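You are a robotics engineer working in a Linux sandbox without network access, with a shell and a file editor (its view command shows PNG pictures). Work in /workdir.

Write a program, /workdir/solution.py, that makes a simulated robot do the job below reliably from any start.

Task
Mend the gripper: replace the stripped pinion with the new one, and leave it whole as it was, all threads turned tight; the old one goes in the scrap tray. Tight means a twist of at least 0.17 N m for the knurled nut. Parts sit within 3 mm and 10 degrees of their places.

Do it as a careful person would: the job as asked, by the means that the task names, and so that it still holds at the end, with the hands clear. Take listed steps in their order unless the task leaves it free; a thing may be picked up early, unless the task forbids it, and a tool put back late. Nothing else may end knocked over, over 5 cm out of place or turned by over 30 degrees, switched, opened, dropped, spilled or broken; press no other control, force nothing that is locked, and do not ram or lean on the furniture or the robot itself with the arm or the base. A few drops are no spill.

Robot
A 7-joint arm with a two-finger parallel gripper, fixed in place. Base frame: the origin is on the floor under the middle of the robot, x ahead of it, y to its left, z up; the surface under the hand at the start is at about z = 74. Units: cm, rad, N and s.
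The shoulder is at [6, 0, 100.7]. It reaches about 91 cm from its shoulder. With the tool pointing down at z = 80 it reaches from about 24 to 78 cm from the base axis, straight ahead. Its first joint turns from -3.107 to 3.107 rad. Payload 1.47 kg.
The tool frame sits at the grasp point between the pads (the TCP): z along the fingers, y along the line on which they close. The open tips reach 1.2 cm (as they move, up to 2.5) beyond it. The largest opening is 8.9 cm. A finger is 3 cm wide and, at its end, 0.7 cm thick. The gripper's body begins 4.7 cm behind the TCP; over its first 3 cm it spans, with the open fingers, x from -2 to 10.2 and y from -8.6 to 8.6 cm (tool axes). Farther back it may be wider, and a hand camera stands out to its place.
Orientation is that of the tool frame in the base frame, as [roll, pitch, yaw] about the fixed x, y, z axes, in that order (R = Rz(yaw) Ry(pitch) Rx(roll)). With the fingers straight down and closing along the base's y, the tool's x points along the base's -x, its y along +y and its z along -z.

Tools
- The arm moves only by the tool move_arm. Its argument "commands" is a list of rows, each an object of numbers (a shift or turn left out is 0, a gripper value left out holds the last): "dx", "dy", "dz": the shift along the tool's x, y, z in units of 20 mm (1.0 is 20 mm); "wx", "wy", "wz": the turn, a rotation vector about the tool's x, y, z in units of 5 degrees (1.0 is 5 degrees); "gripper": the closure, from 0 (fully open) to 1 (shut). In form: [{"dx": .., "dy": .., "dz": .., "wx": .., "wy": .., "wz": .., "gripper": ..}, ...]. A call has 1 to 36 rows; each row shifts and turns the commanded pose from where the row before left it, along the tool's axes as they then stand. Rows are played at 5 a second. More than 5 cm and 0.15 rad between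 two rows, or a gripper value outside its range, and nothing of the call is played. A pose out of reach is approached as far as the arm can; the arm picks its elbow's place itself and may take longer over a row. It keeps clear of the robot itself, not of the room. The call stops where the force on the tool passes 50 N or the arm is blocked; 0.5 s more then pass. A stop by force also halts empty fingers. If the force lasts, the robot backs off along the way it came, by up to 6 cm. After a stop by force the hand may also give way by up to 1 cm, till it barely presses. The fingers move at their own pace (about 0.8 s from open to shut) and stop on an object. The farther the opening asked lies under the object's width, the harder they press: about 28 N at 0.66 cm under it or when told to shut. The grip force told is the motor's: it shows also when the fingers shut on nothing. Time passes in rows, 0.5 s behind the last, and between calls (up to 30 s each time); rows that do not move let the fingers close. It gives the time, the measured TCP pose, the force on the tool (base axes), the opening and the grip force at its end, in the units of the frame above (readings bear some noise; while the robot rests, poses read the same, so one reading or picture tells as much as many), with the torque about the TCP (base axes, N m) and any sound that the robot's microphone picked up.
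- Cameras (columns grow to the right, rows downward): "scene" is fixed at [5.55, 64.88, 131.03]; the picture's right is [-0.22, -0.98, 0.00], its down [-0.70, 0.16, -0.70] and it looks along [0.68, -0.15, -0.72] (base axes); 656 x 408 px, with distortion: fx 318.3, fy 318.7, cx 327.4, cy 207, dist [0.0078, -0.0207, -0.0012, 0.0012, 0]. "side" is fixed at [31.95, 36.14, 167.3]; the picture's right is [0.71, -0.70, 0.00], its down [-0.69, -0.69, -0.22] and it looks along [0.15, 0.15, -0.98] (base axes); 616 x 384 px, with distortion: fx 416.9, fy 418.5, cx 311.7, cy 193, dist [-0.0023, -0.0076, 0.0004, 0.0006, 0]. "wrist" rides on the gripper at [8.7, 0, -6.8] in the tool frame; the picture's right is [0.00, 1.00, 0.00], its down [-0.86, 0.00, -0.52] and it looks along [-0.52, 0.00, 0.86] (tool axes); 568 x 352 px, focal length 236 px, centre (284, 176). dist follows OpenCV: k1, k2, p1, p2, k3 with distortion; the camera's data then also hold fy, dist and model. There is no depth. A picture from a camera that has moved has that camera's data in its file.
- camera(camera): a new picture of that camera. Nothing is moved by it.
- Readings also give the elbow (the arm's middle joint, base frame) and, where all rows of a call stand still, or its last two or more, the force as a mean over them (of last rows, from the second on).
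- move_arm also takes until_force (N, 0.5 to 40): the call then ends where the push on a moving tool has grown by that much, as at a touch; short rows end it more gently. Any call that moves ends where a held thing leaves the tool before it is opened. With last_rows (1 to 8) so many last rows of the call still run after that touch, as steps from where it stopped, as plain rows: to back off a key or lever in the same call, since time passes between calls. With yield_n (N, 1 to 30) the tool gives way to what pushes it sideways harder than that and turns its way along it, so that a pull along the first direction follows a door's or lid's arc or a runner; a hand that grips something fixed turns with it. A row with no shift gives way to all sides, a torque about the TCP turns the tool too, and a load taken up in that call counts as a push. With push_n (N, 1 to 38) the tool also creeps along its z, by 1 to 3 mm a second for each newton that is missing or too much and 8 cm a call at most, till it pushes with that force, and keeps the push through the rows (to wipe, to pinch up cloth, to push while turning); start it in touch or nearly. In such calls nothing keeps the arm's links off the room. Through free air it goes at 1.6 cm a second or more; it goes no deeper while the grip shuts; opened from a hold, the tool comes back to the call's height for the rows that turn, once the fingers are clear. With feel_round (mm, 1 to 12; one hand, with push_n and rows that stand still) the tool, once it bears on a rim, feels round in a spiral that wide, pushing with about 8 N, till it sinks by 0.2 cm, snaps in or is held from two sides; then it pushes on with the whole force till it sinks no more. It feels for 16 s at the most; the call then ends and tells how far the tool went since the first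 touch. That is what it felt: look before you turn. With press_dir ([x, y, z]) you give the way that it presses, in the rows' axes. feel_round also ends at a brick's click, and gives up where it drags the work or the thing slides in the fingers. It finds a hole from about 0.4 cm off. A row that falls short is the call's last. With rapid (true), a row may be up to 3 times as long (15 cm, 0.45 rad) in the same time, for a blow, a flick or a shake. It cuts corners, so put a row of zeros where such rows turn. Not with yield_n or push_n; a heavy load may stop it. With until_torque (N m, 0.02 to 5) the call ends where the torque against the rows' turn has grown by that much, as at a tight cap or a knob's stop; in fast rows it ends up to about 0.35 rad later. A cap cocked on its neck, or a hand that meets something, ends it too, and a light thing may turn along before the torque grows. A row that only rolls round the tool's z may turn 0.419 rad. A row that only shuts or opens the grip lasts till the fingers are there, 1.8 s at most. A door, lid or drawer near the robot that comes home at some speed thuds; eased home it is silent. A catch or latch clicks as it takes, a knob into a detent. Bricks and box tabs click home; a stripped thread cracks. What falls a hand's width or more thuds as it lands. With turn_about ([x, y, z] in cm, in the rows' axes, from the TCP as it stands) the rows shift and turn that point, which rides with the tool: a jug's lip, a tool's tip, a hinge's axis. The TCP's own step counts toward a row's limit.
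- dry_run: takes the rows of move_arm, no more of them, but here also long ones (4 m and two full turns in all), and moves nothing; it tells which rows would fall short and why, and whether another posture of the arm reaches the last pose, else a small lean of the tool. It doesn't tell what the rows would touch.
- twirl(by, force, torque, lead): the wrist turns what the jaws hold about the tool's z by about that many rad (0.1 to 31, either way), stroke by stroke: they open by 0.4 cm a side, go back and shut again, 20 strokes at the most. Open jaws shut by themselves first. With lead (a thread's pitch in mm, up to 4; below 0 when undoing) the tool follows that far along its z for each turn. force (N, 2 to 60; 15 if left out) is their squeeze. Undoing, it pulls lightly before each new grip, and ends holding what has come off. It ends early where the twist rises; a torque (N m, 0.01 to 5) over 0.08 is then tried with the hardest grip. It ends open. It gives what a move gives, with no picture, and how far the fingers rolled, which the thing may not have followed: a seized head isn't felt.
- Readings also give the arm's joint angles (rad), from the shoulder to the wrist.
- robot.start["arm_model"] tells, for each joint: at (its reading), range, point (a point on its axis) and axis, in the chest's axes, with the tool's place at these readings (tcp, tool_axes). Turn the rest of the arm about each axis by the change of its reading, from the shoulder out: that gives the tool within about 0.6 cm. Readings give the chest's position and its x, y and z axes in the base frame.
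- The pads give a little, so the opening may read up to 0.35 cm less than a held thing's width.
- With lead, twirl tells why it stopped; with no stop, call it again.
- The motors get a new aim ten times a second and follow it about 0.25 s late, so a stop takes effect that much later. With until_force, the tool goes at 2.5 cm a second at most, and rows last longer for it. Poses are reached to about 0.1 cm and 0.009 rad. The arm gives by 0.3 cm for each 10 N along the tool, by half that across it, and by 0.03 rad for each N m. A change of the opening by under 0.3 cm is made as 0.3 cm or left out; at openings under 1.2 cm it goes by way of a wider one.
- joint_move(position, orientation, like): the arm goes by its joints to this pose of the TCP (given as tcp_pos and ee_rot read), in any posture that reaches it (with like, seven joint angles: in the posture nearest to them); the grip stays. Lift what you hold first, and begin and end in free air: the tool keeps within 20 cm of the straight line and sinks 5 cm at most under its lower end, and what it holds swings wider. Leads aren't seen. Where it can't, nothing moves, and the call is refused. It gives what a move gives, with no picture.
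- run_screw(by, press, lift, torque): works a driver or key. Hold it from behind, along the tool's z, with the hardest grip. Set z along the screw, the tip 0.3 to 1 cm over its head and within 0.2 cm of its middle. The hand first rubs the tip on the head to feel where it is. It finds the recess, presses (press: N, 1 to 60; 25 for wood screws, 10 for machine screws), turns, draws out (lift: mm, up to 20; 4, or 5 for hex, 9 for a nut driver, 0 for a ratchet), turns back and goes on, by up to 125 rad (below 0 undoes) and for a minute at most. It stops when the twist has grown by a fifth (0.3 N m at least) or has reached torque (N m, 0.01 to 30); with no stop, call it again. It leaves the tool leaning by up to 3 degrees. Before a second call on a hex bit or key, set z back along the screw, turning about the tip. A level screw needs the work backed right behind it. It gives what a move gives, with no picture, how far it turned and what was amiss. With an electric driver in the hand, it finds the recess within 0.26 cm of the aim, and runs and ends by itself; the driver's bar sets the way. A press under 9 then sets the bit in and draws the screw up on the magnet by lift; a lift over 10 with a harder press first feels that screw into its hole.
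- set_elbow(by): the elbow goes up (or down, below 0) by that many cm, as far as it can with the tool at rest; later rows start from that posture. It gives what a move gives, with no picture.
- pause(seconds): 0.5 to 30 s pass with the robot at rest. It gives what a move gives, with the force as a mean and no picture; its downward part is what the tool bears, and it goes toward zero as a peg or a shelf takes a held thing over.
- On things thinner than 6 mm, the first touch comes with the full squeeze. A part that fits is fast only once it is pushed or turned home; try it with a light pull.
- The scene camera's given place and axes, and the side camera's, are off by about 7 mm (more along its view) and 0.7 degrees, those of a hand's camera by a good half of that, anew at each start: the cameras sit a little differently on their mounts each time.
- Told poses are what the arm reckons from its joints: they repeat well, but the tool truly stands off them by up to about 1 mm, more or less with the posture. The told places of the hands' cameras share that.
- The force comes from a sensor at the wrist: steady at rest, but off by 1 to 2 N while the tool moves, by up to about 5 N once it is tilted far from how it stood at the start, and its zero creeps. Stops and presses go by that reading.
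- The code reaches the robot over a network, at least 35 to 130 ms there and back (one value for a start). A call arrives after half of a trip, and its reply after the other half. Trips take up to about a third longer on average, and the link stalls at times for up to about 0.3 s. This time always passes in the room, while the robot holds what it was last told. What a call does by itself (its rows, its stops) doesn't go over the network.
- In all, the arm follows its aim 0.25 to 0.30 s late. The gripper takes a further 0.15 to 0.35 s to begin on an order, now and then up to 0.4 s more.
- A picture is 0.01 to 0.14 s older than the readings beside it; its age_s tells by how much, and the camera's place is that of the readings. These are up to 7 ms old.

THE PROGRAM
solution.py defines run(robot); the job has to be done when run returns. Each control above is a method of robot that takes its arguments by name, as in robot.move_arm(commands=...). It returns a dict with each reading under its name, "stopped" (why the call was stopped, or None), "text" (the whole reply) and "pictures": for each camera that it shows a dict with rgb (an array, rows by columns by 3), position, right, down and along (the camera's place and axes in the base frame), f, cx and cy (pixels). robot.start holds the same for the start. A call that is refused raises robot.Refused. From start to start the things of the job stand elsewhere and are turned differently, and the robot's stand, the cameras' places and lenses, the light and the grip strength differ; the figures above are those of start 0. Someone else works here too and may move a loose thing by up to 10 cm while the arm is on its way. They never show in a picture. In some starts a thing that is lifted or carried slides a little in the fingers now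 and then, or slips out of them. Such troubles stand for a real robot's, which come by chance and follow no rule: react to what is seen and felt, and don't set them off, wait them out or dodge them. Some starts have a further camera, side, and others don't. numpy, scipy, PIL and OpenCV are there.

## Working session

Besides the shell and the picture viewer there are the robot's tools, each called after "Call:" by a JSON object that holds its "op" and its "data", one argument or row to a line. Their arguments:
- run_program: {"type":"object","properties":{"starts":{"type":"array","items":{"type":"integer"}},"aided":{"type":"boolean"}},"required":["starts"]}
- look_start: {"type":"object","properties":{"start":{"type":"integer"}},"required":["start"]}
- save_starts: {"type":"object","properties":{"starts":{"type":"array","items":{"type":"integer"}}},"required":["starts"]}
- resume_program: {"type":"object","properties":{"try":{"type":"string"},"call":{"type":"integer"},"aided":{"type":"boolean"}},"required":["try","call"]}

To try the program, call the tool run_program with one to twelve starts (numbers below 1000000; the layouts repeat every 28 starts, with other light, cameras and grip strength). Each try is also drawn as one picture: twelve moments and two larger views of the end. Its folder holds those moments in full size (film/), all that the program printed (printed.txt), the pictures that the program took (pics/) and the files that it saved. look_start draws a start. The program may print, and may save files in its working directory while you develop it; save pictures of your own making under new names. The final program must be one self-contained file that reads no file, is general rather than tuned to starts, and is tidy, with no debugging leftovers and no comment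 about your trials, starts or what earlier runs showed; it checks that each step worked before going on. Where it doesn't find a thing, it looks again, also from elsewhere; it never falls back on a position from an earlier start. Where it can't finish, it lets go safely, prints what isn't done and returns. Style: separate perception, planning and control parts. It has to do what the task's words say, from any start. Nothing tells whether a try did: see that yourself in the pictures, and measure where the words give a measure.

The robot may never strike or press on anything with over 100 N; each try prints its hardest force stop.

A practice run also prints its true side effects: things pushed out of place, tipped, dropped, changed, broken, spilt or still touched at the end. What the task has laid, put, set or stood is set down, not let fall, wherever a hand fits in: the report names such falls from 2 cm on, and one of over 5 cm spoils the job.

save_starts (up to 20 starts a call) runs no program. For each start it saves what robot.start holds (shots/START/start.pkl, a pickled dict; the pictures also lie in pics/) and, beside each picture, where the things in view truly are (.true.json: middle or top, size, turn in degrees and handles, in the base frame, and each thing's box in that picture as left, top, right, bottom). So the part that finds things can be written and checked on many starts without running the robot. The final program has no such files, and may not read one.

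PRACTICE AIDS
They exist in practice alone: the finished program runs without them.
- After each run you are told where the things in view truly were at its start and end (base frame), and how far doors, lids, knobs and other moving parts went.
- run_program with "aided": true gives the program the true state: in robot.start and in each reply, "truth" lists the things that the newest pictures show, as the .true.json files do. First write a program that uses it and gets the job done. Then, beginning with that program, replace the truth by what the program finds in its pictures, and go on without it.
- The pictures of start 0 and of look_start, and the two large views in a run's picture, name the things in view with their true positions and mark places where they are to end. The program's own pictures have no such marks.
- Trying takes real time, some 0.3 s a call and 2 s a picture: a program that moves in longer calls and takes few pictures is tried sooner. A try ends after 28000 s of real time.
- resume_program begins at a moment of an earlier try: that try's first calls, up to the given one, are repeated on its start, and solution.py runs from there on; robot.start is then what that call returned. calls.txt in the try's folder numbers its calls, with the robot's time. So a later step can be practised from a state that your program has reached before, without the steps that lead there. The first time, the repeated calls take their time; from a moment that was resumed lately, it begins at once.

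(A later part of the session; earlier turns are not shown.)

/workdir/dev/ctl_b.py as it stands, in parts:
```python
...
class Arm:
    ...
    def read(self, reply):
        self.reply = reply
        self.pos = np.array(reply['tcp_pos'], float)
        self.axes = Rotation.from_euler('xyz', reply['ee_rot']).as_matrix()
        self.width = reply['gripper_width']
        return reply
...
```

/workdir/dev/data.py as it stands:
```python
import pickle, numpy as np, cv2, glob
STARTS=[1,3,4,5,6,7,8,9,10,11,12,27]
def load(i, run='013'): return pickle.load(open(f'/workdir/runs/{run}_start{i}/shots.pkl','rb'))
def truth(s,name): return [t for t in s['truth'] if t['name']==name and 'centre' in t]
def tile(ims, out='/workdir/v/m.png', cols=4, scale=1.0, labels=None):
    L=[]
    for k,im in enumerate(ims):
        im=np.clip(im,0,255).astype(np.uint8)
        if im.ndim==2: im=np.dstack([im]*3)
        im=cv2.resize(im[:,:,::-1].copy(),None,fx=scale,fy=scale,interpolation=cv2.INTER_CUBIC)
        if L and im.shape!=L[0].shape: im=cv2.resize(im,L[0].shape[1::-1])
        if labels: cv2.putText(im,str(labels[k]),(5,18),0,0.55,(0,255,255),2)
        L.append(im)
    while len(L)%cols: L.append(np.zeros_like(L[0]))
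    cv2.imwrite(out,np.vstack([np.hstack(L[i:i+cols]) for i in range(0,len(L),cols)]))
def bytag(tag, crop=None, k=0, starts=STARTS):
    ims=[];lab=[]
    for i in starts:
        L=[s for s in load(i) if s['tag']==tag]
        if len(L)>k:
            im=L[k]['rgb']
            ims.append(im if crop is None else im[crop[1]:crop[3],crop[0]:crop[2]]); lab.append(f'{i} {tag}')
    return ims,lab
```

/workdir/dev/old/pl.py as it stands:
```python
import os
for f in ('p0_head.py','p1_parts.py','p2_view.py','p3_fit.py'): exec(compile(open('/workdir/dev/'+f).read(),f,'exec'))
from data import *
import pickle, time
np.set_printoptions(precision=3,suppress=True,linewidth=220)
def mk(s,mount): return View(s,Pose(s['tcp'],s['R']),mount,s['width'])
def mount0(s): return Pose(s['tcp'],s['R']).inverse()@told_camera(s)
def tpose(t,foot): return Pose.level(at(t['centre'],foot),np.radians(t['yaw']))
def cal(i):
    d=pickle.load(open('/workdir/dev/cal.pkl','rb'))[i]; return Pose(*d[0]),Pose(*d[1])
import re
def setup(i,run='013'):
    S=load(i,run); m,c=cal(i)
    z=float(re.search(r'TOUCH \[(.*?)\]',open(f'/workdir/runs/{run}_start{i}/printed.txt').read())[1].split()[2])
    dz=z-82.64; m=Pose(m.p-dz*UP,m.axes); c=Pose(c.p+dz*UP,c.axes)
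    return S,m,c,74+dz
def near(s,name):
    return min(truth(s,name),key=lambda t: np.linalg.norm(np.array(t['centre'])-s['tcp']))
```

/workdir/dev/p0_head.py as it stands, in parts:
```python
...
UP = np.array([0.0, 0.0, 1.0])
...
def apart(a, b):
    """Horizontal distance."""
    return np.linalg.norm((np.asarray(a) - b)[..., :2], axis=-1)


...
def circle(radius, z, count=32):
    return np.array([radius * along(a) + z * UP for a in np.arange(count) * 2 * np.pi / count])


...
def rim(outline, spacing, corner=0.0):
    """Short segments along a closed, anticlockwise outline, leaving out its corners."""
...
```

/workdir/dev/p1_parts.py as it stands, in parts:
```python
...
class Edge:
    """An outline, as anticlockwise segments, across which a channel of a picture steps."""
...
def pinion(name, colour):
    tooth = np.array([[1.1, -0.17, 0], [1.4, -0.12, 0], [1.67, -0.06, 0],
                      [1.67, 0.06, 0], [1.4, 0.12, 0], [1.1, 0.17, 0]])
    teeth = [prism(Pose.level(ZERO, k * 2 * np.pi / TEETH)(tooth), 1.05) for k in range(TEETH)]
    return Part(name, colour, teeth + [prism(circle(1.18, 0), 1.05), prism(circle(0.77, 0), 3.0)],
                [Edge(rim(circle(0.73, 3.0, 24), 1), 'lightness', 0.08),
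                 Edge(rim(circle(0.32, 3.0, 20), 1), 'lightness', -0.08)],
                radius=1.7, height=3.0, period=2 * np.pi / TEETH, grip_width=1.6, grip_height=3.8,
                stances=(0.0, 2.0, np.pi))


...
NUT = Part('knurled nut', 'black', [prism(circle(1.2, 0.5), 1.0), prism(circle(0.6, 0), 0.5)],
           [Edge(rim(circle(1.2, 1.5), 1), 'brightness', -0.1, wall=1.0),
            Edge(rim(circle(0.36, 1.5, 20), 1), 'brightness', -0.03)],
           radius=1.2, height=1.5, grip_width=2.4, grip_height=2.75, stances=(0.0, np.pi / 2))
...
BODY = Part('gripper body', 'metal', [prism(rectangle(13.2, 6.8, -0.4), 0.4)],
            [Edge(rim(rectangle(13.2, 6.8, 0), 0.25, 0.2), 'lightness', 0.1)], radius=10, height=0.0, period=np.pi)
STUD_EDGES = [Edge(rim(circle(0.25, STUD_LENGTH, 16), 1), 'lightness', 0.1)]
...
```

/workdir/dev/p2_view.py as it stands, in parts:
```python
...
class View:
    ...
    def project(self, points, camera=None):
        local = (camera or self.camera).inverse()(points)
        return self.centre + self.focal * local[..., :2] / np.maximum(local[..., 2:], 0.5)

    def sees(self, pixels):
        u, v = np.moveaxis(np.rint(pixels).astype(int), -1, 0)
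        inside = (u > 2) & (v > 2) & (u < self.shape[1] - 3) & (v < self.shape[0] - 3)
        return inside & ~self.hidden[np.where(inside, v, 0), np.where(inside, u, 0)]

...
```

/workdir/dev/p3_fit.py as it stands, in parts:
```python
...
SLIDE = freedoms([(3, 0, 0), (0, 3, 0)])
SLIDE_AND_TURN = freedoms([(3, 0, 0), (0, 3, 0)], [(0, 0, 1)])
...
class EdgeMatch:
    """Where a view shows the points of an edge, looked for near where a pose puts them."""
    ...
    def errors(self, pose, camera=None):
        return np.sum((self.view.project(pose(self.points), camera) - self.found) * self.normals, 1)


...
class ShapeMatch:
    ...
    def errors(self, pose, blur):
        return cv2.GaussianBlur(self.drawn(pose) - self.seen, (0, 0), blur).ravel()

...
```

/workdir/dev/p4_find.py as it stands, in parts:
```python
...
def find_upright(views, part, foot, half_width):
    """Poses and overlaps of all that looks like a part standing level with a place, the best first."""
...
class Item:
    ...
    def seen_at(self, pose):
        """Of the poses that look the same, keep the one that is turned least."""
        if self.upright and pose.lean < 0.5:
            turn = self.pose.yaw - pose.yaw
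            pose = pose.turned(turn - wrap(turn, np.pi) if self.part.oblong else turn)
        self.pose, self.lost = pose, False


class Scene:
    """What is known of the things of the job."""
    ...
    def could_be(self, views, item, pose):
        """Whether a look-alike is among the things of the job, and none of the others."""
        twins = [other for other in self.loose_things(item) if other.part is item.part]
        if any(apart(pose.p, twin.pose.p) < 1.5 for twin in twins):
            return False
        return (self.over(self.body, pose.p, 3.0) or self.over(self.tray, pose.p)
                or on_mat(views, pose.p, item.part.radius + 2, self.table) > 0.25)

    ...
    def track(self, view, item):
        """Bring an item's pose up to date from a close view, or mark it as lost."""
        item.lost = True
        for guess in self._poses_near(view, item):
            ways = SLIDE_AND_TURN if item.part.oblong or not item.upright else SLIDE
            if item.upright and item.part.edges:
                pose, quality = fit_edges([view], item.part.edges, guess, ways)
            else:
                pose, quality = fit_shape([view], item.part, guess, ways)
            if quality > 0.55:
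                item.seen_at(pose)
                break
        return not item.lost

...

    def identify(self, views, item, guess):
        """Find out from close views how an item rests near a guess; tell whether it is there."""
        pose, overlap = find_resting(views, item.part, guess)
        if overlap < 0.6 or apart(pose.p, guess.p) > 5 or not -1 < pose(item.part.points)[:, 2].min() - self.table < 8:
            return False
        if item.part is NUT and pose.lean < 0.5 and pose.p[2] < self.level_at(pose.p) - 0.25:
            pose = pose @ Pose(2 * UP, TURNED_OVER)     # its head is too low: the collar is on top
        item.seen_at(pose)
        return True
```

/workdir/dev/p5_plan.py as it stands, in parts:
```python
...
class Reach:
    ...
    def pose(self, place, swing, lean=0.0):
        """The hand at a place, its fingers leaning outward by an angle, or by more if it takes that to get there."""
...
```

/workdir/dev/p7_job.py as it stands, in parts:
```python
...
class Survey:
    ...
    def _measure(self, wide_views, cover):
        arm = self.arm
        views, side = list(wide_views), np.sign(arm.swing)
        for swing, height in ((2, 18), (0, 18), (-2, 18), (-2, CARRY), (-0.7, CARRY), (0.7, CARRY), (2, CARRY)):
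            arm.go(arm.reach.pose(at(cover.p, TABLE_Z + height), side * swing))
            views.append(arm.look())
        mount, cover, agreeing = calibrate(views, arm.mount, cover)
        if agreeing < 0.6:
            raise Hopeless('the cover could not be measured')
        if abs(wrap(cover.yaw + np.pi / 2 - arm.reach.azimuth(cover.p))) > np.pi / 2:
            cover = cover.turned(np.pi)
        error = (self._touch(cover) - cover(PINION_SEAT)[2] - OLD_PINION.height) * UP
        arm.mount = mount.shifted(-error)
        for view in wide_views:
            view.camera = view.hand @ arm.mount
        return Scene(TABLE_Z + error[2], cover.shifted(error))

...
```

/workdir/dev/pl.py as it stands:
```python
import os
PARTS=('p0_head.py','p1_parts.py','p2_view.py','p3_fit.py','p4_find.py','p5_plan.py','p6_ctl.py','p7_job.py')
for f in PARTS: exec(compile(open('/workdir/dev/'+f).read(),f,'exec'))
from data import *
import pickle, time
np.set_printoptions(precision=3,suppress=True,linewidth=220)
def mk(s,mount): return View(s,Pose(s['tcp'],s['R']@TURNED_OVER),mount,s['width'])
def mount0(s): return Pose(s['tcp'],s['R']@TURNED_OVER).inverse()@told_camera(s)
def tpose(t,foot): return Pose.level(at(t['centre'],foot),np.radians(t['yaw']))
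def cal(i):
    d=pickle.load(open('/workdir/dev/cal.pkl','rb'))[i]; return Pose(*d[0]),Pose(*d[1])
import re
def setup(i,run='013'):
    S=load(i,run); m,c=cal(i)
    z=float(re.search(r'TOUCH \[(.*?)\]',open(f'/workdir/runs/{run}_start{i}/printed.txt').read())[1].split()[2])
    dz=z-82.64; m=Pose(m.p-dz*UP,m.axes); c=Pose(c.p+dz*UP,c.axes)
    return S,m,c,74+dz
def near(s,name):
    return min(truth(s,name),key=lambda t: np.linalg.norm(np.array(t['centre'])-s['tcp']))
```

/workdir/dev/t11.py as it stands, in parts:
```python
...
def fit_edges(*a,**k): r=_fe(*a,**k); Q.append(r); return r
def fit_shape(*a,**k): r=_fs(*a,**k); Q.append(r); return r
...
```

```bash
cd /workdir/dev; cat >> pl.py <<'E'
def show(v,edges,pose,size=450,reach=1.5,margin=14):
    pts=np.vstack([e.segments[:,0] for e in edges]); px=v.project(pose(pts)); c=(px.min(0)+px.max(0))/2; r=int((px.max(0)-px.min(0)).max()/2+margin); k=size/(2*r)
    M=np.array([[k,0,-(c[0]-r)*k],[0,k,-(c[1]-r)*k]]); im=cv2.warpAffine(np.clip(v.rgb*1.3,0,255).astype(np.uint8),M,(size,size),flags=cv2.INTER_CUBIC)
    f=lambda q: tuple(np.rint(M@[*q,1]).astype(int).tolist())
    for e in edges:
        for q in v.project(pose(e.segments[:,0])): cv2.circle(im,f(q),1,(255,0,0) if v.sees(q) else (120,120,120),-1)
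        mm=EdgeMatch(v,e,pose,reach)
        for q,er in zip(mm.found,mm.errors(pose)): cv2.circle(im,f(q),2,(0,255,0) if abs(er)<1 else (255,255,0),-1)
    return im
E
cat > t12.py <<'E'
from pl import *
L={}
for i in STARTS[:-1]:
    S,m,c,T=setup(i); sc=Scene(T,c)
    for s in S[10:]:
        tag=s['tag']
        if tag not in('nut on','old on','old gripped','new on','nut set'): continue
        v=mk(s,m); n=min(sc.nuts,key=lambda n:apart(n.pose.p,v.hand.p))
        for it in {'nut on':[sc.cover,n],'old on':[sc.old_pinion],'old gripped':[sc.old_pinion],'new on':[sc.body],'nut set':[sc.cover]}[tag]:
            p,q=fit_edges([v],it.part.edges,it.pose,SLIDE_AND_TURN if it.part.oblong else SLIDE)
            L.setdefault(tag+it.part.name,[]).append((q,f'{i} {tag} {q:.2f}',show(v,it.part.edges,p)))
ims=[];lab=[]
for k,l in L.items():
    for q,t,im in sorted(l,key=lambda x:x[0])[:2]: ims.append(im); lab.append(t)
tile(ims,labels=lab)
E
python3 t12.py
```

```text
(no output)
```

View /workdir/v/m.png

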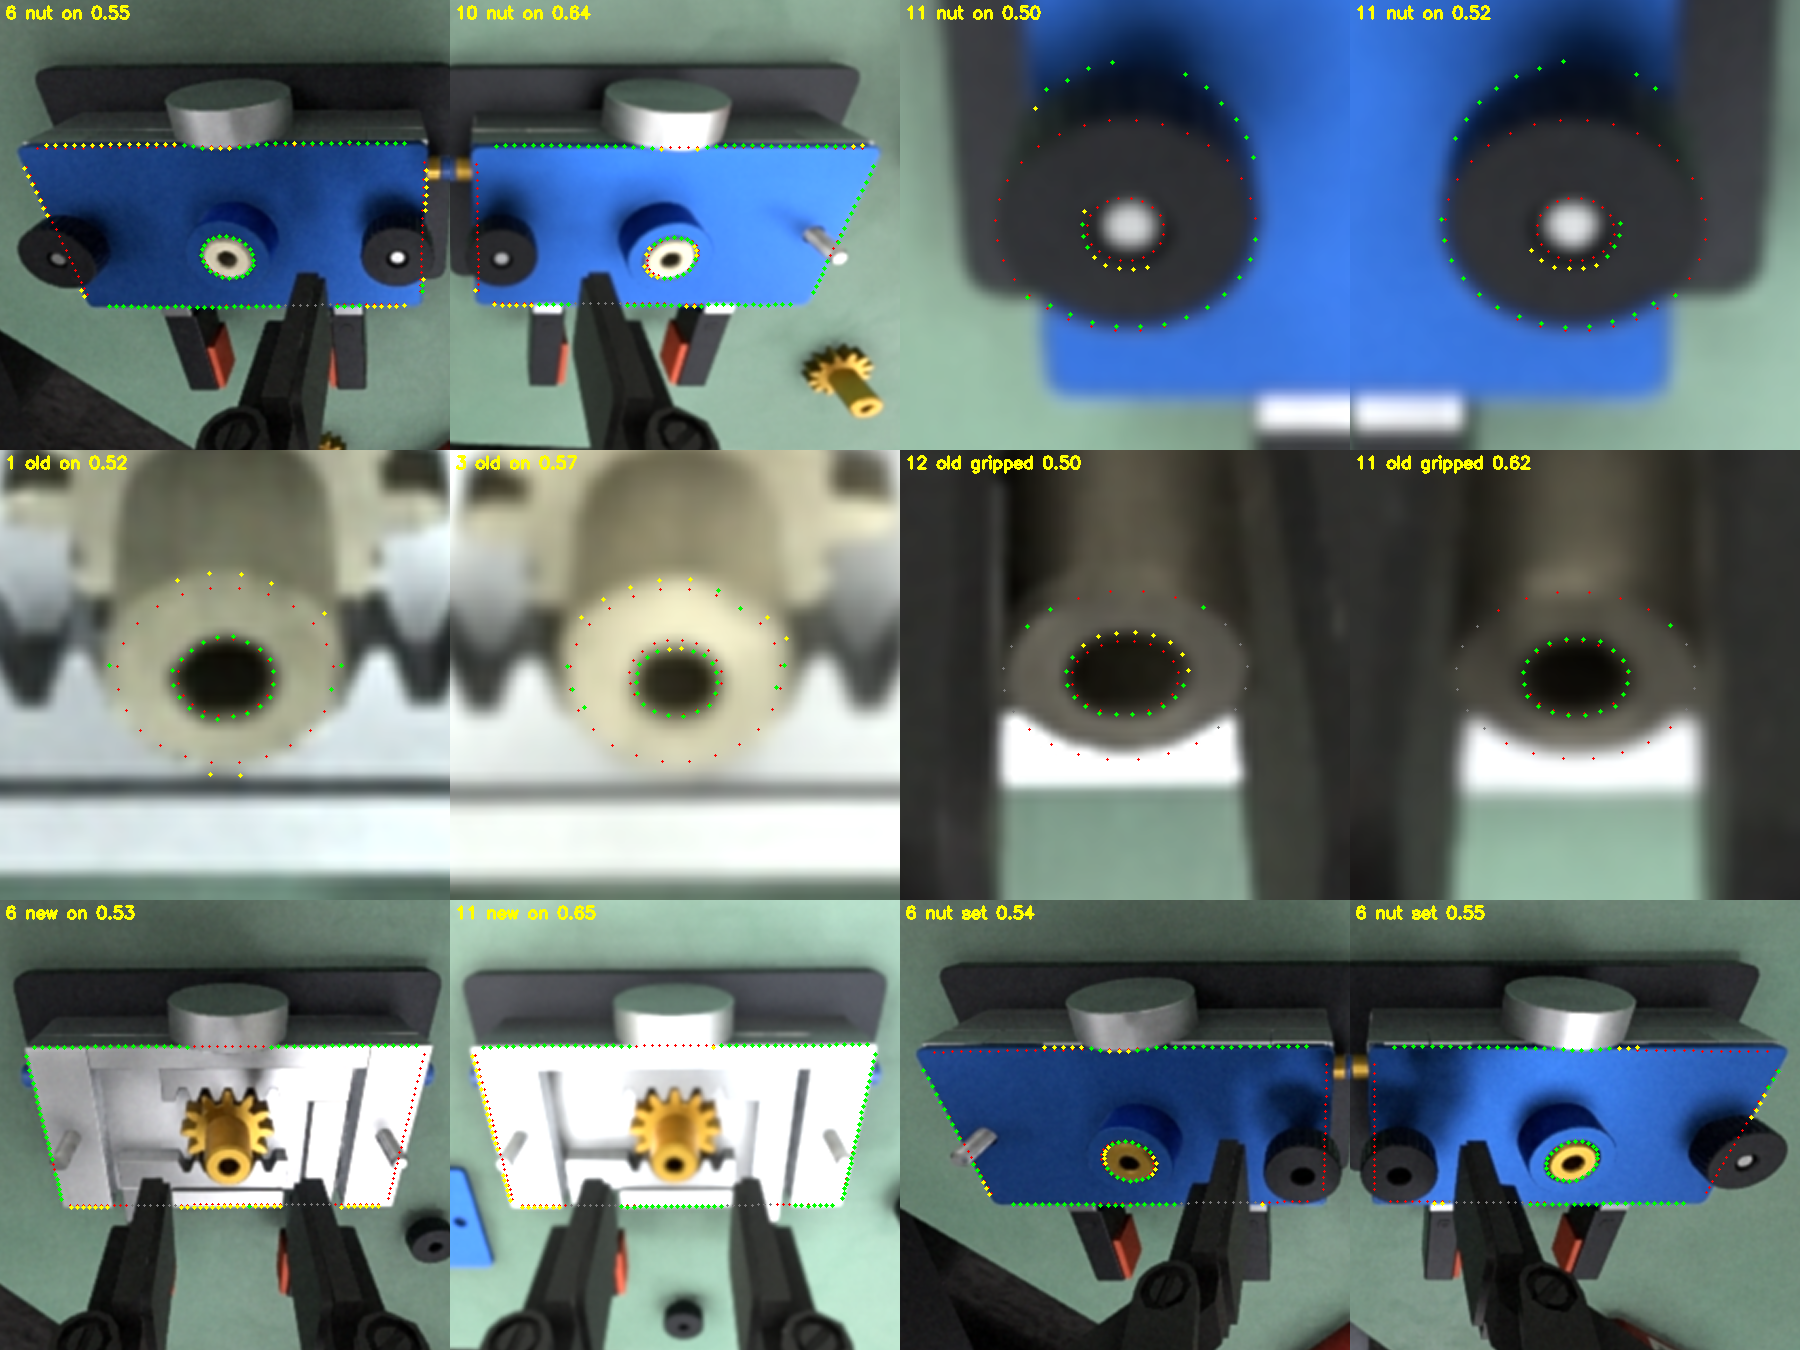

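```bash
cd /workdir/dev; sed -i 's/m=Pose(m.p-dz\*UP,m.axes)/m=Pose(m.p+dz*UP,m.axes)/' pl.py; sed -i 's/arm.mount = mount.shifted(-error)/arm.mount = mount.shifted(error)/' p7_job.py
sed -i 's/rim(circle(0.73, 3.0, 24), 1)/rim(circle(0.75, 3.0, 12), 1)/; s/rim(circle(0.32, 3.0, 20), 1)/rim(circle(0.33, 3.0, 20), 1)/; s/rim(circle(0.36, 1.5, 20), 1)/rim(circle(0.36, 1.5, 8), 1)/' p1_parts.py
sed -i 's/if quality > 0.55:/if quality > 0.5:/' p4_find.py; python3 t11.py | grep -v "tray\|^gripper cover"
```

```text
7 pinion over [ 0.     0.154  0.881 -0.255  0.023  0.     0.519  0.01   0.     0.295 -0.176]
held gripper cover                         10 med [ 1.    0.93  0.93 -0.    0.    0.   -0.    0.    0.    0.25 -0.05] min [ 1.    0.88  0.88 -0.02 -0.01 -0.03 -0.02 -0.01 -0.03  0.1  -0.35] max [1.   0.98 0.98 0.12 0.04 0.03 0.12 0.04 0.03 0.38 0.54]
held knurled nut                           20 med [ 1.    0.72  0.72 -0.06  0.    0.   -0.06  0.    0.    0.29 -0.  ] min [ 1.    0.55  0.55 -0.09 -0.03 -0.   -0.09 -0.03 -0.    0.06 -0.  ] max [ 1.    0.93  0.93 -0.02  0.04  0.   -0.02  0.04  0.    0.7   0.  ]
held pinion                                11 med [ 1.    0.85  0.95 -0.04  0.01  0.   -0.01  0.01  0.    0.26 -0.09] min [ 0.    0.15  0.88 -0.25 -0.02 -0.   -0.03 -0.   -0.    0.11 -0.7 ] max [ 1.    1.    0.96 -0.    0.06  0.    0.52  0.04  0.    0.37  0.75]
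knurled nut above:knurled nut              20 med [1.   1.   1.   0.06 0.01] min [1.   1.   1.   0.01 0.01] max [1.   1.   1.   0.09 0.01]
knurled nut near:knurled nut               20 med [1.   1.   1.   0.08 0.01] min [1.   0.98 0.98 0.01 0.01] max [1.   1.   1.   0.1  0.01]
knurled nut parked moved:knurled nut       22 med [1.   0.   1.   0.07 0.05] min [1.   0.   0.92 0.01 0.04] max [1.   0.3  1.   9.07 0.07]
knurled nut parked:knurled nut             22 med [1.   1.   1.   0.07 0.01] min [1.   1.   1.   0.01 0.01] max [1.   1.   1.   0.13 0.01]
new on:gripper body                        10 med [1.   0.87 0.87 0.02 0.01] min [1.   0.85 0.85 0.01 0.01] max [1.   0.88 0.88 0.04 0.01]
new on:new pinion                          10 med [1.   0.81 0.81 0.03 0.01] min [1.   0.72 0.72 0.01 0.  ] max [1.   0.94 0.94 0.06 0.01]
nut back:cover                             20 med [1.   0.88 0.88 0.03 0.01] min [1.   0.8  0.8  0.   0.01] max [1.   0.98 0.98 0.08 0.01]
nut back:knurled nut                       20 med [1.   0.74 0.74 0.06 0.01] min [1.   0.57 0.57 0.01 0.  ] max [1.   0.9  0.9  0.09 0.01]
nut on:cover                               22 med [1.   0.85 0.85 0.02 0.01] min [1.   0.81 0.81 0.   0.01] max [1.   0.89 0.89 0.09 0.01]
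nut on:knurled nut                         22 med [1.   0.65 0.65 0.03 0.01] min [1.   0.55 0.55 0.   0.01] max [1.   0.78 0.78 0.06 0.01]
nut set:cover                              20 med [1.   0.79 0.79 0.05 0.01] min [1.   0.68 0.68 0.01 0.01] max [1.   0.86 0.86 0.16 0.01]
nut set:knurled nut                        20 med [1.   0.8  0.8  0.04 0.01] min [1.   0.68 0.68 0.01 0.01] max [1.   1.   1.   0.1  0.01]
old gripped:stripped pinion                11 med [1.   0.78 0.78 0.05 0.01] min [1.   0.59 0.59 0.03 0.01] max [1.   0.85 0.85 0.08 0.01]
old on moved:gripper body                  11 med [1.   0.12 0.87 0.02 0.05] min [1.   0.08 0.84 0.01 0.04] max [1.   0.25 0.88 0.08 0.06]
old on:gripper body                        11 med [1.   0.87 0.87 0.02 0.01] min [1.   0.84 0.84 0.01 0.01] max [1.   0.88 0.88 0.08 0.01]
old on:stripped pinion                     11 med [1.   0.72 0.72 0.04 0.01] min [1.   0.5  0.53 0.02 0.  ] max [1.   0.91 0.91 0.09 0.02]
pinion above moved:new pinion              16 med [1.   0.   1.   0.06 0.02] min [1.   0.   0.91 0.01 0.02] max [1.   0.38 1.   0.11 0.03]
pinion above:new pinion                    16 med [1.   1.   1.   0.06 0.01] min [1.   0.88 0.88 0.01 0.01] max [1.   1.   1.   0.12 0.01]
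pinion near moved:new pinion               15 med [1.   0.   0.88 0.05 0.02] min [1.   0.   0.72 0.   0.02] max [1.   0.31 1.   0.54 0.04]
pinion near:new pinion                     15 med [1.   0.88 0.88 0.06 0.01] min [1.   0.12 0.75 0.   0.01] max [1.   1.   1.   0.54 0.03]
stripped pinion parked moved:stripped pinion 11 med [1.   0.   0.84 0.09 0.02] min [1.   0.   0.78 0.06 0.02] max [1.   0.   0.91 0.34 0.02]
stripped pinion parked:stripped pinion     11 med [1.   0.84 0.84 0.09 0.01] min [1.   0.81 0.81 0.06 0.01] max [1.   0.91 0.91 0.33 0.01]
```

```bash
cd /workdir/dev; python3 - <<'E'
s=open('p4_find.py').read()
a=s.index("        item.lost = True\n        for guess in self._poses_near"); b=s.index("    def identify")
s=s[:a]+'''        part = item.part
        ways = SLIDE if item.upright and not part.oblong else SLIDE_AND_TURN

        def fit(guess):
            if item.upright and part.edges:
                return fit_edges([view], part.edges, guess, ways)
            pose, overlap = fit_shape([view], part, guess, ways)
            return pose, overlap - 0.15

        fits = [fit(item.pose)]
        if fits[0][1] < 0.6 and item.upright:
            fits += [fit(pose) for pose, _ in find_upright([view], part, item.pose.p, 14)
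                     if self.could_be([view], item, pose)]
        pose, quality = max(fits, key=lambda found: found[1])
        item.lost = quality < 0.42
        if not item.lost:
            item.seen_at(pose)
        return not item.lost

'''+s[b:]
open('p4_find.py','w').write(s)
E
cat > t13.py <<'E'
from pl import *
D=[]
for i in STARTS[:-1]:
    S,m,c,T=setup(i)
    for s in S:
        tag=s['tag']
        if tag in ('knurled nut above','knurled nut near','knurled nut gripped','knurled nut over','nut back','nut on','nut set') and s['width']>1:
            v=mk(s,m); t=near(s,'knurled nut')
            if tag=='knurled nut gripped': g=v.hand.p[2]-T
            z={'knurled nut over':lambda:v.hand.p[2]-g,'nut back':lambda:T+4.7,'nut on':lambda:T+4.7,'nut set':lambda:T+5.3}.get(tag,lambda:T)()
            p,q=fit_edges([v],NUT.edges,tpose(t,z),SLIDE)
            if tag in('nut back','nut on'): pb,qb=fit_edges([v],STUD_EDGES,p,SLIDE,(2,1.5))
            else: pb,qb=fit_edges([v],[Edge(rim(circle(0.36,1.5,20),1),'brightness',-0.03)],p,SLIDE,(2,1.5))
            D.append((tag,v,pb,qb))
for r,wall in ((1.2,1.0),(1.17,1.0),(1.2,0.9),(1.17,0.9),(1.2,0.8),(1.2,1.1)):
    R={}
    for tag,v,pb,qb in D:
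        p,q=fit_edges([v],[Edge(rim(circle(r,1.5),1),'brightness',-0.1,wall)],pb,SLIDE,(3,1.5))
        R.setdefault(tag,[]).append([*(v.hand.axes.T@(p.p-pb.p))[:1],q,qb])
    print(r,wall,{k[-7:]:np.median(a,0).round(2).tolist() for k,a in R.items()})
ims=[show(v,NUT.edges,pb) for tag in ('knurled nut near','knurled nut over','nut back','nut set') for t,v,pb,qb in [d for d in D if d[0]==tag][::8][:3]]
tile(ims,cols=6,scale=0.7)
E
python3 t13.py
```

```text
1.2 1.0 {'nut on': [0.04, 0.78, 1.0], 't above': [-0.0, 1.0, 1.0], 'ut near': [-0.0, 1.0, 1.0], 'gripped': [0.01, 0.85, 1.0], 'ut over': [-0.03, 0.68, 1.0], 'nut set': [0.04, 0.77, 1.0], 'ut back': [0.05, 0.86, 1.0]}
1.17 1.0 {'nut on': [0.03, 0.77, 1.0], 't above': [-0.0, 1.0, 1.0], 'ut near': [0.0, 1.0, 1.0], 'gripped': [0.0, 0.86, 1.0], 'ut over': [-0.0, 0.95, 1.0], 'nut set': [0.01, 0.88, 1.0], 'ut back': [0.04, 0.88, 1.0]}
1.2 0.9 {'nut on': [0.06, 0.75, 1.0], 't above': [0.02, 1.0, 1.0], 'ut near': [0.03, 1.0, 1.0], 'gripped': [0.05, 0.85, 1.0], 'ut over': [0.04, 0.95, 1.0], 'nut set': [0.05, 0.88, 1.0], 'ut back': [0.07, 0.91, 1.0]}
1.17 0.9 {'nut on': [0.05, 0.72, 1.0], 't above': [0.03, 1.0, 1.0], 'ut near': [0.04, 1.0, 1.0], 'gripped': [0.06, 0.65, 1.0], 'ut over': [0.06, 0.95, 1.0], 'nut set': [0.04, 0.83, 1.0], 'ut back': [0.06, 0.88, 1.0]}
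1.2 0.8 {'nut on': [0.08, 0.75, 1.0], 't above': [0.04, 1.0, 1.0], 'ut near': [0.06, 1.0, 1.0], 'gripped': [0.07, 0.6, 1.0], 'ut over': [0.11, 0.95, 1.0], 'nut set': [0.07, 0.84, 1.0], 'ut back': [0.08, 0.88, 1.0]}
1.2 1.1 {'nut on': [0.05, 0.58, 1.0], 't above': [-0.04, 1.0, 1.0], 'ut near': [-0.07, 0.75, 1.0], 'gripped': [0.01, 0.48, 1.0], 'ut over': [-0.12, 0.52, 1.0], 'nut set': [0.05, 0.61, 1.0], 'ut back': [0.05, 0.66, 1.0]}
```

View /workdir/v/m.png

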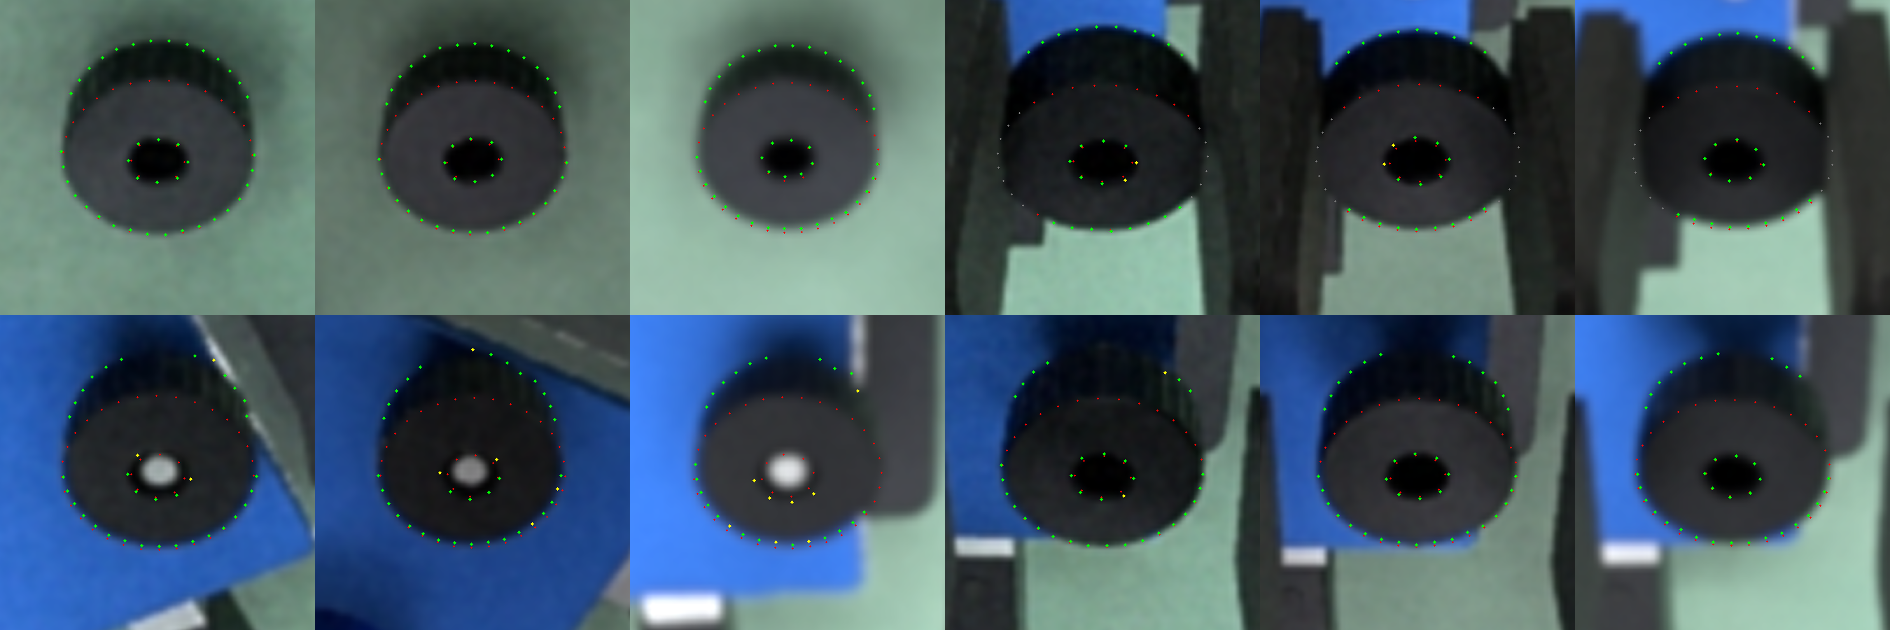

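```bash
cd /workdir/dev; sed -i 's/rim(circle(1.2, 1.5), 1)/rim(circle(1.17, 1.5), 1)/' p1_parts.py
cat > tail.py <<'E'


# ---- development only
import pickle, traceback, time, builtins
np.set_printoptions(precision=2, suppress=True, linewidth=250)
_LOG = []; _P = [None]
def _log(*a): _LOG.append(f'[{len(_P[0].calls)} {_P[0].clock:.0f}] ' + ' '.join(str(x) for x in a))
def print(*a):
    _log('PRINT', *a)
    if not str(a[0]).startswith('Done') or 'screw the second' in a[0]: builtins.print(f'[{len(_P[0].calls)}]', *a)
def _ps(p): return f'{p.p} yaw {np.degrees(p.yaw):.1f} lean {np.degrees(p.lean):.1f}'
_NAMES = {'new pinion': 'pinion', 'cover': 'gripper cover'}
def _tru(part, pose):
    L = [t for t in _P[0].truth or [] if t['name'] == _NAMES.get(part.name, part.name) and 'centre' in t]
    if not L or part is BODY: return ''
    c = pose(part.height / 2 * UP); t = min(L, key=lambda t: np.linalg.norm(t['centre'] - c))
    return f"| true-est {t['centre'] - c} yaw {t['yaw']} tilt {t['tilt']}"
class _Proxy:
    def __init__(s, robot): s._r = robot; s.start = robot.start; s.Refused = robot.Refused; s.calls = []; s.clock = 0; s.truth = None
    def __getattr__(s, name):
        def call(**kw):
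            r = getattr(s._r, name)(**kw); s.calls.append((name, kw, r)); s.clock = r.get('clock', s.clock); s.truth = r.get('truth', s.truth)
            if name != 'camera':
                o = {k: v for k, v in kw.items() if k != 'commands'}
                _log('   ', name, len(kw.get('commands', [])), o or '', r['tcp_pos'], 'q7', r['joint angles'][6], 'F', r['contact_force'], 'T', r['torque'][2], 'w', r['gripper_width'], r.get('fingers rolled', ''), (r['stopped'] or '')[:60], 'SHORT' if 'short' in r['text'] else '', [l for l in r['text'].split('\n') if 'sound' in l or 'hear' in l] or '')
            return r
        return call
def _hook(owner, name, say):
    f = getattr(owner, name) if owner else globals()[name]
    def g(*a, **k):
        r = f(*a, **k); say(r, *a, **k); return r
    setattr(owner, name, g) if owner else globals().__setitem__(name, g)
_Q = []
_hook(None, 'fit_edges', lambda r, *a, **k: _Q.append(f'e{r[1]:.2f}'))
_hook(None, 'fit_shape', lambda r, *a, **k: _Q.append(f's{r[1]:.2f}'))
def _q(): s = ' '.join(_Q[-14:]); _Q.clear(); return s
_hook(Scene, 'track', lambda r, s, v, it: _log('track', it.part.name, r, _ps(it.pose), _q(), _tru(it.part, it.pose)))
_hook(Scene, 'identify', lambda r, s, v, it, g: _log('identify', it.part.name, r, 'guess', g.p, _ps(it.pose), _q(), _tru(it.part, it.pose)))
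_hook(Scene, 'guesses', lambda r, s, v, it: _log('guesses', it.part.name, [g.p for g in r], _q(), _tru(it.part, r[0] if r else it.pose)))
_hook(None, 'find_held', lambda r, v, part, p: _log('held', part.name, r[1], 'd', v.hand.axes.T @ (r[0].p - p.p), _ps(r[0]), _q(), _tru(part, r[0])))
_hook(None, 'calibrate', lambda r, *a: _log('calibrate', r[0].p, _ps(r[1]), round(r[2], 2)))
_hook(Survey, '_touch', lambda r, *a: _log('touch', r))
_hook(Arm, 'feel_for_hole', lambda r, *a: print('felt'))
_hook(Arm, 'rock', lambda r, *a: print('rocked'))
_run = run
def run(robot):
    p = _P[0] = _Proxy(robot)
    try: _run(p)
    except Exception: print(traceback.format_exc()[-900:])
    finally:
        pickle.dump((p.start, p.calls), open('rec.pkl', 'wb')); open('log.txt', 'w').write('\n'.join(_LOG) + '\n')
E
cat > build.sh <<'E'
#!/bin/bash
# build.sh [extra files...] ; no argument = final file
cd /workdir/dev; cat p0_head.py p1_parts.py p2_view.py p3_fit.py p4_find.py p5_plan.py p6_ctl.py p7_job.py "$@" > ../solution.py; python3 -c "import ast;ast.parse(open('../solution.py').read())"; wc -l ../solution.py
E
chmod +x build.sh; ./build.sh tail.py; python3 -m pyflakes ../solution.py 2>&1 | head
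```

```text
1415 ../solution.py
python3.13: No module named pyflakes
```

Call:
{"op": "run_program", "data": {
  "starts": [13,14],
  "aided": true
}}

```text
start 13: the program ran to its end; ended at 725 s after 314 calls; force stops 0; side effects: none; picture: runs/014_start13/film.png
truly, at the start (base frame, cm): gripper body middle [37.1, 49.0, 77.0], turned -22.0 degrees; pinion middle [58.2, 50.1, 75.5], turned 23.0 degrees; gripper cover middle [37.9, 50.9, 79.2], turned -22.0 degrees; knurled nut middle [32.7, 53.0, 79.4], turned -22.0 degrees; knurled nut middle [43.1, 48.8, 79.4], turned -22.0 degrees; stripped pinion middle [37.9, 50.9, 78.7], turned -22.0 degrees; scrap tray top [57.2, 34.2, 74.4], turned -134.0 degrees; yellow air line middle [12.2, 62.4, 74.3]; blue air line middle [4.1, 69.8, 74.3]; yellow plug middle [21.6, 68.0, 74.6], turned -45.0 degrees; yellow plug middle [17.8, 71.8, 74.6], turned -45.0 degrees
truly, at the end (base frame, cm): gripper body middle [37.0, 48.8, 77.0], turned -21.0 degrees; pinion middle [37.8, 50.8, 78.7], turned -51.0 degrees; gripper cover middle [37.8, 50.8, 79.2], turned -21.0 degrees; knurled nut middle [32.6, 52.8, 79.4], turned -30.0 degrees; knurled nut middle [43.0, 48.8, 79.4], turned -16.0 degrees; stripped pinion middle [57.5, 33.8, 75.9], turned -6.0 degrees; scrap tray top [57.2, 34.2, 74.4], turned -134.0 degrees; yellow plug middle [21.6, 68.0, 74.6], turned -45.0 degrees; scrap tray middle [57.2, 34.2, 75.4], turned -134.0 degrees; yellow air line middle [12.2, 62.4, 74.3]; yellow plug middle [17.8, 71.8, 74.6], turned -45.0 degrees; gripper leaflet middle [75.2, 58.0, 87.3], turned -52.0 degrees; blue plug middle [13.4, 75.4, 74.6], turned -45.0 degrees; blue air line middle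 [4.1, 69.8, 74.3]
[178] felt
[226] felt
[278] felt
[311] Done: screw the second nut tight.

start 14: the program ran to its end; ended at 666 s after 290 calls; force stops 0; side effects: none; picture: runs/014_start14/film.png
truly, at the start (base frame, cm): gripper body middle [45.1, 46.4, 77.0], turned 21.0 degrees; pinion middle [60.3, 40.2, 75.5], turned 155.0 degrees; gripper cover middle [44.4, 48.3, 79.2], turned 21.0 degrees; knurled nut middle [39.1, 46.3, 79.4], turned 21.0 degrees; knurled nut middle [49.6, 50.4, 79.4], turned 21.0 degrees; stripped pinion middle [44.4, 48.3, 78.7], turned 21.0 degrees; scrap tray top [71.3, 24.4, 74.4], turned -126.0 degrees; yellow air line middle [22.8, 65.9, 74.3]; blue air line middle [14.7, 73.3, 74.3]
truly, at the end (base frame, cm): gripper body middle [45.1, 46.3, 77.0], turned 21.0 degrees; pinion middle [44.4, 48.3, 78.7], turned 141.0 degrees; gripper cover middle [44.4, 48.3, 79.2], turned 21.0 degrees; knurled nut middle [39.1, 46.2, 79.4], turned -71.0 degrees; knurled nut middle [49.5, 50.3, 79.4], turned 73.0 degrees; stripped pinion middle [71.6, 24.2, 75.9], turned -11.0 degrees; scrap tray top [71.3, 24.4, 74.4], turned -126.0 degrees; yellow plug middle [32.2, 71.5, 74.6], turned -45.0 degrees; yellow air line middle [22.8, 65.9, 74.3]; yellow plug middle [28.4, 75.3, 74.6], turned -45.0 degrees; gripper leaflet middle [81.3, 58.7, 87.3], turned -41.0 degrees; scrap tray middle [71.3, 24.4, 75.4], turned -126.0 degrees; blue plug middle [24.1, 78.9, 74.6], turned -45.0 degrees; blue air line middle [14.7, 73.3, 74.3]
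[158] felt
[198] felt
[254] felt
[287] Done: screw the second nut tight.
```

```bash
cd /workdir; wc -l dev/p?_*.py | tail -9; grep -n -B12 -A6 "PRINT felt" runs/014_start13/log.txt | cut -c1-230
```

```text
  140 dev/p0_head.py
  109 dev/p1_parts.py
   96 dev/p2_view.py
  131 dev/p3_fit.py
  179 dev/p4_find.py
  166 dev/p5_plan.py
  126 dev/p6_ctl.py
  417 dev/p7_job.py
 1364 total
166-[168 356]     move_arm 13 {'until_force': 8} [51.86, 48.96, 80.15] q7 -1.541 F [-0.1, 0.3, -1.1] T 0.0 w 1.55    
167-[169 357]     move_arm 3  [51.88, 48.9, 85.03] q7 -1.559 F [0.0, 0.4, -0.9] T 0.0 w 1.55    
168-[170 359]     move_arm 6  [37.8, 51.02, 84.9] q7 -1.51 F [-0.2, 0.3, -1.1] T 0.01 w 1.55    
169-[171 362]     move_arm 13  [37.81, 51.05, 84.91] q7 0.035 F [-0.1, 0.6, -0.9] T 0.0 w 1.55    
170-[172 362] held new pinion True d [-0.02  0.01 -0.  ] [37.78 51.01 81.1 ] yaw -85.9 lean 0.2 e0.81 s0.93 | true-est [ 0.12 -0.01  0.1 ] yaw -57.0 tilt 0
171-[172 362] track gripper body True [37.78 50.96 78.24] yaw -21.7 lean 0.0 e0.81 
172-[173 364]     move_arm 5 {'until_force': 6} [37.79, 50.95, 83.3] q7 -0.037 F [-0.2, -0.3, -1.4] T 0.01 w 1.55    
173-[174 366]     move_arm 4  [37.85, 51.03, 83.26] q7 -0.037 F [-0.3, 0.2, -1.1] T 0.0 w 1.55    
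174-[175 367]     move_arm 4  [37.78, 50.96, 83.19] q7 -0.044 F [-0.2, 0.2, -1.7] T 0.01 w 1.55    
175-[176 368]     move_arm 4  [37.79, 50.99, 83.3] q7 -0.035 F [-0.1, 0.3, -1.5] T 0.01 w 1.55    
176-[177 370]     move_arm 14 {'until_force': 4} [37.8, 50.97, 82.49] q7 -0.035 F [-0.6, -0.1, -1.3] T 0.01 w 1.55  stopped in row 6: the force on the tool changed by as much a  
177-[178 378]     move_arm 10 {'push_n': 6, 'feel_round': 3} [37.77, 50.87, 80.95] q7 -0.038 F [-0.1, 0.4, 0.6] T 0.0 w 1.55  stopped in row 10: it sank and bears again, or is held from   
178:[178 378] PRINT felt
179-[179 379]     move_arm 1  [37.76, 50.87, 80.94] q7 -0.038 F [-0.3, 0.0, -0.3] T 0.0 w 3.07    
180-[180 380]     move_arm 3  [37.77, 50.88, 85.01] q7 -0.033 F [-0.5, 0.3, -0.6] T 0.0 w 3.07    
181-[181 382]     move_arm 3  [37.81, 50.98, 84.92] q7 -0.182 F [0.0, 0.2, -0.6] T 0.0 w 3.07    
182-[182 382] track gripper body True [37.8  50.91 78.24] yaw -21.8 lean 0.0 e0.88 
183-[182 382] track new pinion True [37.8  50.89 77.14] yaw -21.8 lean 0.0 e0.84 | true-est [0.1  0.01 0.06] yaw -52.0 tilt 0
184-[182 382] PRINT Done: fit the new pinion.
--
220-[216 438]     move_arm 13 {'until_force': 8} [24.68, 52.18, 79.2] q7 1.475 F [0.2, 0.0, -0.7] T 0.0 w 2.41    
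221-[217 439]     move_arm 3  [24.7, 52.15, 84.97] q7 1.503 F [0.1, -0.3, -0.7] T 0.0 w 2.41    
222-[218 441]     move_arm 6  [37.77, 50.96, 84.98] q7 1.477 F [-0.4, 0.0, -1.0] T 0.0 w 2.41    
223-[219 444]     move_arm 14  [43.0, 48.8, 84.92] q7 -0.267 F [0.3, -0.2, -0.6] T 0.01 w 2.41    
224-[220 444] held knurled nut True d [-0.05  0.03 -0.  ] [42.98 48.78 82.13] yaw 68.1 lean 0.4 e0.97 | true-est [0.13 0.02 0.12] yaw 11.0 tilt 1
225-[220 444] track cover True [37.84 50.92 78.24] yaw -21.7 lean 0.0 e0.91 | true-est [ 0.06 -0.02  0.06] yaw -22.0 tilt 0
226-[221 446]     move_arm 4 {'until_force': 6} [43.06, 48.88, 83.41] q7 -0.281 F [-0.1, 0.1, -0.6] T 0.01 w 2.41    
227-[222 448]     move_arm 4  [43.11, 48.89, 83.49] q7 -0.269 F [0.4, 0.0, -0.9] T 0.01 w 2.41    
228-[223 449]     move_arm 4  [43.05, 48.83, 83.4] q7 -0.267 F [0.4, -0.3, -1.1] T 0.01 w 2.41    
229-[224 450]     move_arm 4  [43.08, 48.83, 83.42] q7 -0.274 F [0.2, 0.0, -1.2] T 0.0 w 2.41    
230-[225 452]     move_arm 10 {'until_force': 4} [43.05, 48.84, 82.69] q7 -0.274 F [-0.6, -0.5, -0.4] T 0.01 w 2.41  stopped in row 7: the force on the tool changed by as much a  
231-[226 455]     move_arm 10 {'push_n': 6, 'feel_round': 3} [42.97, 48.78, 82.05] q7 -0.272 F [0.5, 0.4, 0.1] T 0.0 w 2.41  stopped in row 10: it sank and bears again, or is held from   
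232:[226 455] PRINT felt
233-[227 457]     move_arm 1  [42.97, 48.78, 82.04] q7 -0.272 F [0.3, 0.0, -0.3] T 0.01 w 4.0    
234-[228 458]     move_arm 2  [42.97, 48.74, 84.92] q7 -0.271 F [0.4, -0.1, -0.6] T 0.0 w 4.0    
235-[229 459]     move_arm 2  [43.06, 48.84, 84.9] q7 -0.271 F [0.4, -0.4, -0.2] T 0.0 w 4.0    
236-[230 459] track cover True [37.81 50.91 78.24] yaw -21.9 lean 0.0 e0.87 | true-est [ 0.09 -0.01  0.06] yaw -22.0 tilt 0
237-[230 459] track knurled nut True [42.98 48.82 79.24] yaw -21.9 lean 0.0 e0.85 | true-est [ 0.12 -0.02  0.01] yaw 11.0 tilt 0
238-[231 462]     move_arm 14  [42.95, 48.85, 84.87] q7 -1.857 F [-0.1, 0.0, -0.4] T 0.0 w 4.0    
--
277-[268 582]     move_arm 13 {'until_force': 8} [46.97, 41.04, 79.09] q7 -1.447 F [0.5, 0.4, -0.4] T 0.0 w 2.37    
278-[269 584]     move_arm 3  [46.94, 41.07, 84.98] q7 -1.47 F [0.5, 0.0, -0.9] T 0.01 w 2.37    
279-[270 586]     move_arm 6  [37.81, 50.93, 84.96] q7 -1.438 F [0.6, 0.7, -0.3] T 0.01 w 2.37    
280-[271 589]     move_arm 12  [32.7, 52.99, 84.98] q7 -0.019 F [0.3, -0.2, -0.4] T 0.01 w 2.37    
281-[272 589] held knurled nut True d [-0.03  0.02  0.  ] [32.65 52.91 82.25] yaw 68.5 lean 0.1 e1.00 | true-est [0.16 0.09 0.1 ] yaw 0.0 tilt 1
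282-[272 589] track cover True [37.8  50.92 78.24] yaw -22.1 lean 0.0 e0.88 | true-est [ 0.1  -0.02  0.06] yaw -22.0 tilt 0
283-[273 590]     move_arm 5 {'until_force': 6} [32.62, 53.12, 83.41] q7 0.002 F [0.0, 0.2, -0.7] T 0.02 w 2.37    
284-[274 592]     move_arm 4  [32.69, 53.18, 83.41] q7 -0.007 F [-0.1, 0.7, -0.8] T 0.01 w 2.37    
285-[275 593]     move_arm 4  [32.7, 53.05, 83.35] q7 0.0 F [0.2, -0.2, -0.8] T 0.02 w 2.37    
286-[276 595]     move_arm 4  [32.62, 53.14, 83.35] q7 -0.005 F [0.1, -0.5, -0.9] T 0.02 w 2.37    
287-[277 597]     move_arm 10 {'until_force': 4} [32.61, 53.11, 82.57] q7 -0.003 F [0.3, 0.0, -0.9] T 0.02 w 2.37  stopped in row 7: the force on the tool changed by as much a  
288-[278 610]     move_arm 10 {'push_n': 6, 'feel_round': 3} [32.5, 52.88, 81.89] q7 -0.026 F [-0.2, 0.0, 0.1] T 0.02 w 2.33  stopped in row 10: it sank and bears again, or is held from   
289:[278 610] PRINT felt
290-[279 612]     move_arm 1  [32.5, 52.88, 81.88] q7 -0.026 F [0.4, -0.3, -0.4] T 0.01 w 3.92    
291-[280 613]     move_arm 3  [32.51, 52.89, 84.94] q7 -0.033 F [0.6, 0.1, 0.1] T 0.01 w 3.92    
292-[281 614]     move_arm 2  [32.66, 53.03, 84.93] q7 -0.003 F [0.6, -0.3, -0.6] T 0.01 w 3.92    
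293-[282 614] track cover True [37.76 50.86 78.24] yaw -21.4 lean 0.0 e0.81 | true-est [ 0.04 -0.06  0.06] yaw -22.0 tilt 0
294-[282 614] track knurled nut True [32.51 52.9  79.24] yaw -21.4 lean 0.0 e0.78 | true-est [ 0.09 -0.    0.01] yaw -3.0 tilt 0
295-[283 618]     move_arm 15  [32.54, 52.95, 84.99] q7 -1.77 F [-0.2, -0.1, -0.1] T 0.02 w 3.92    
```

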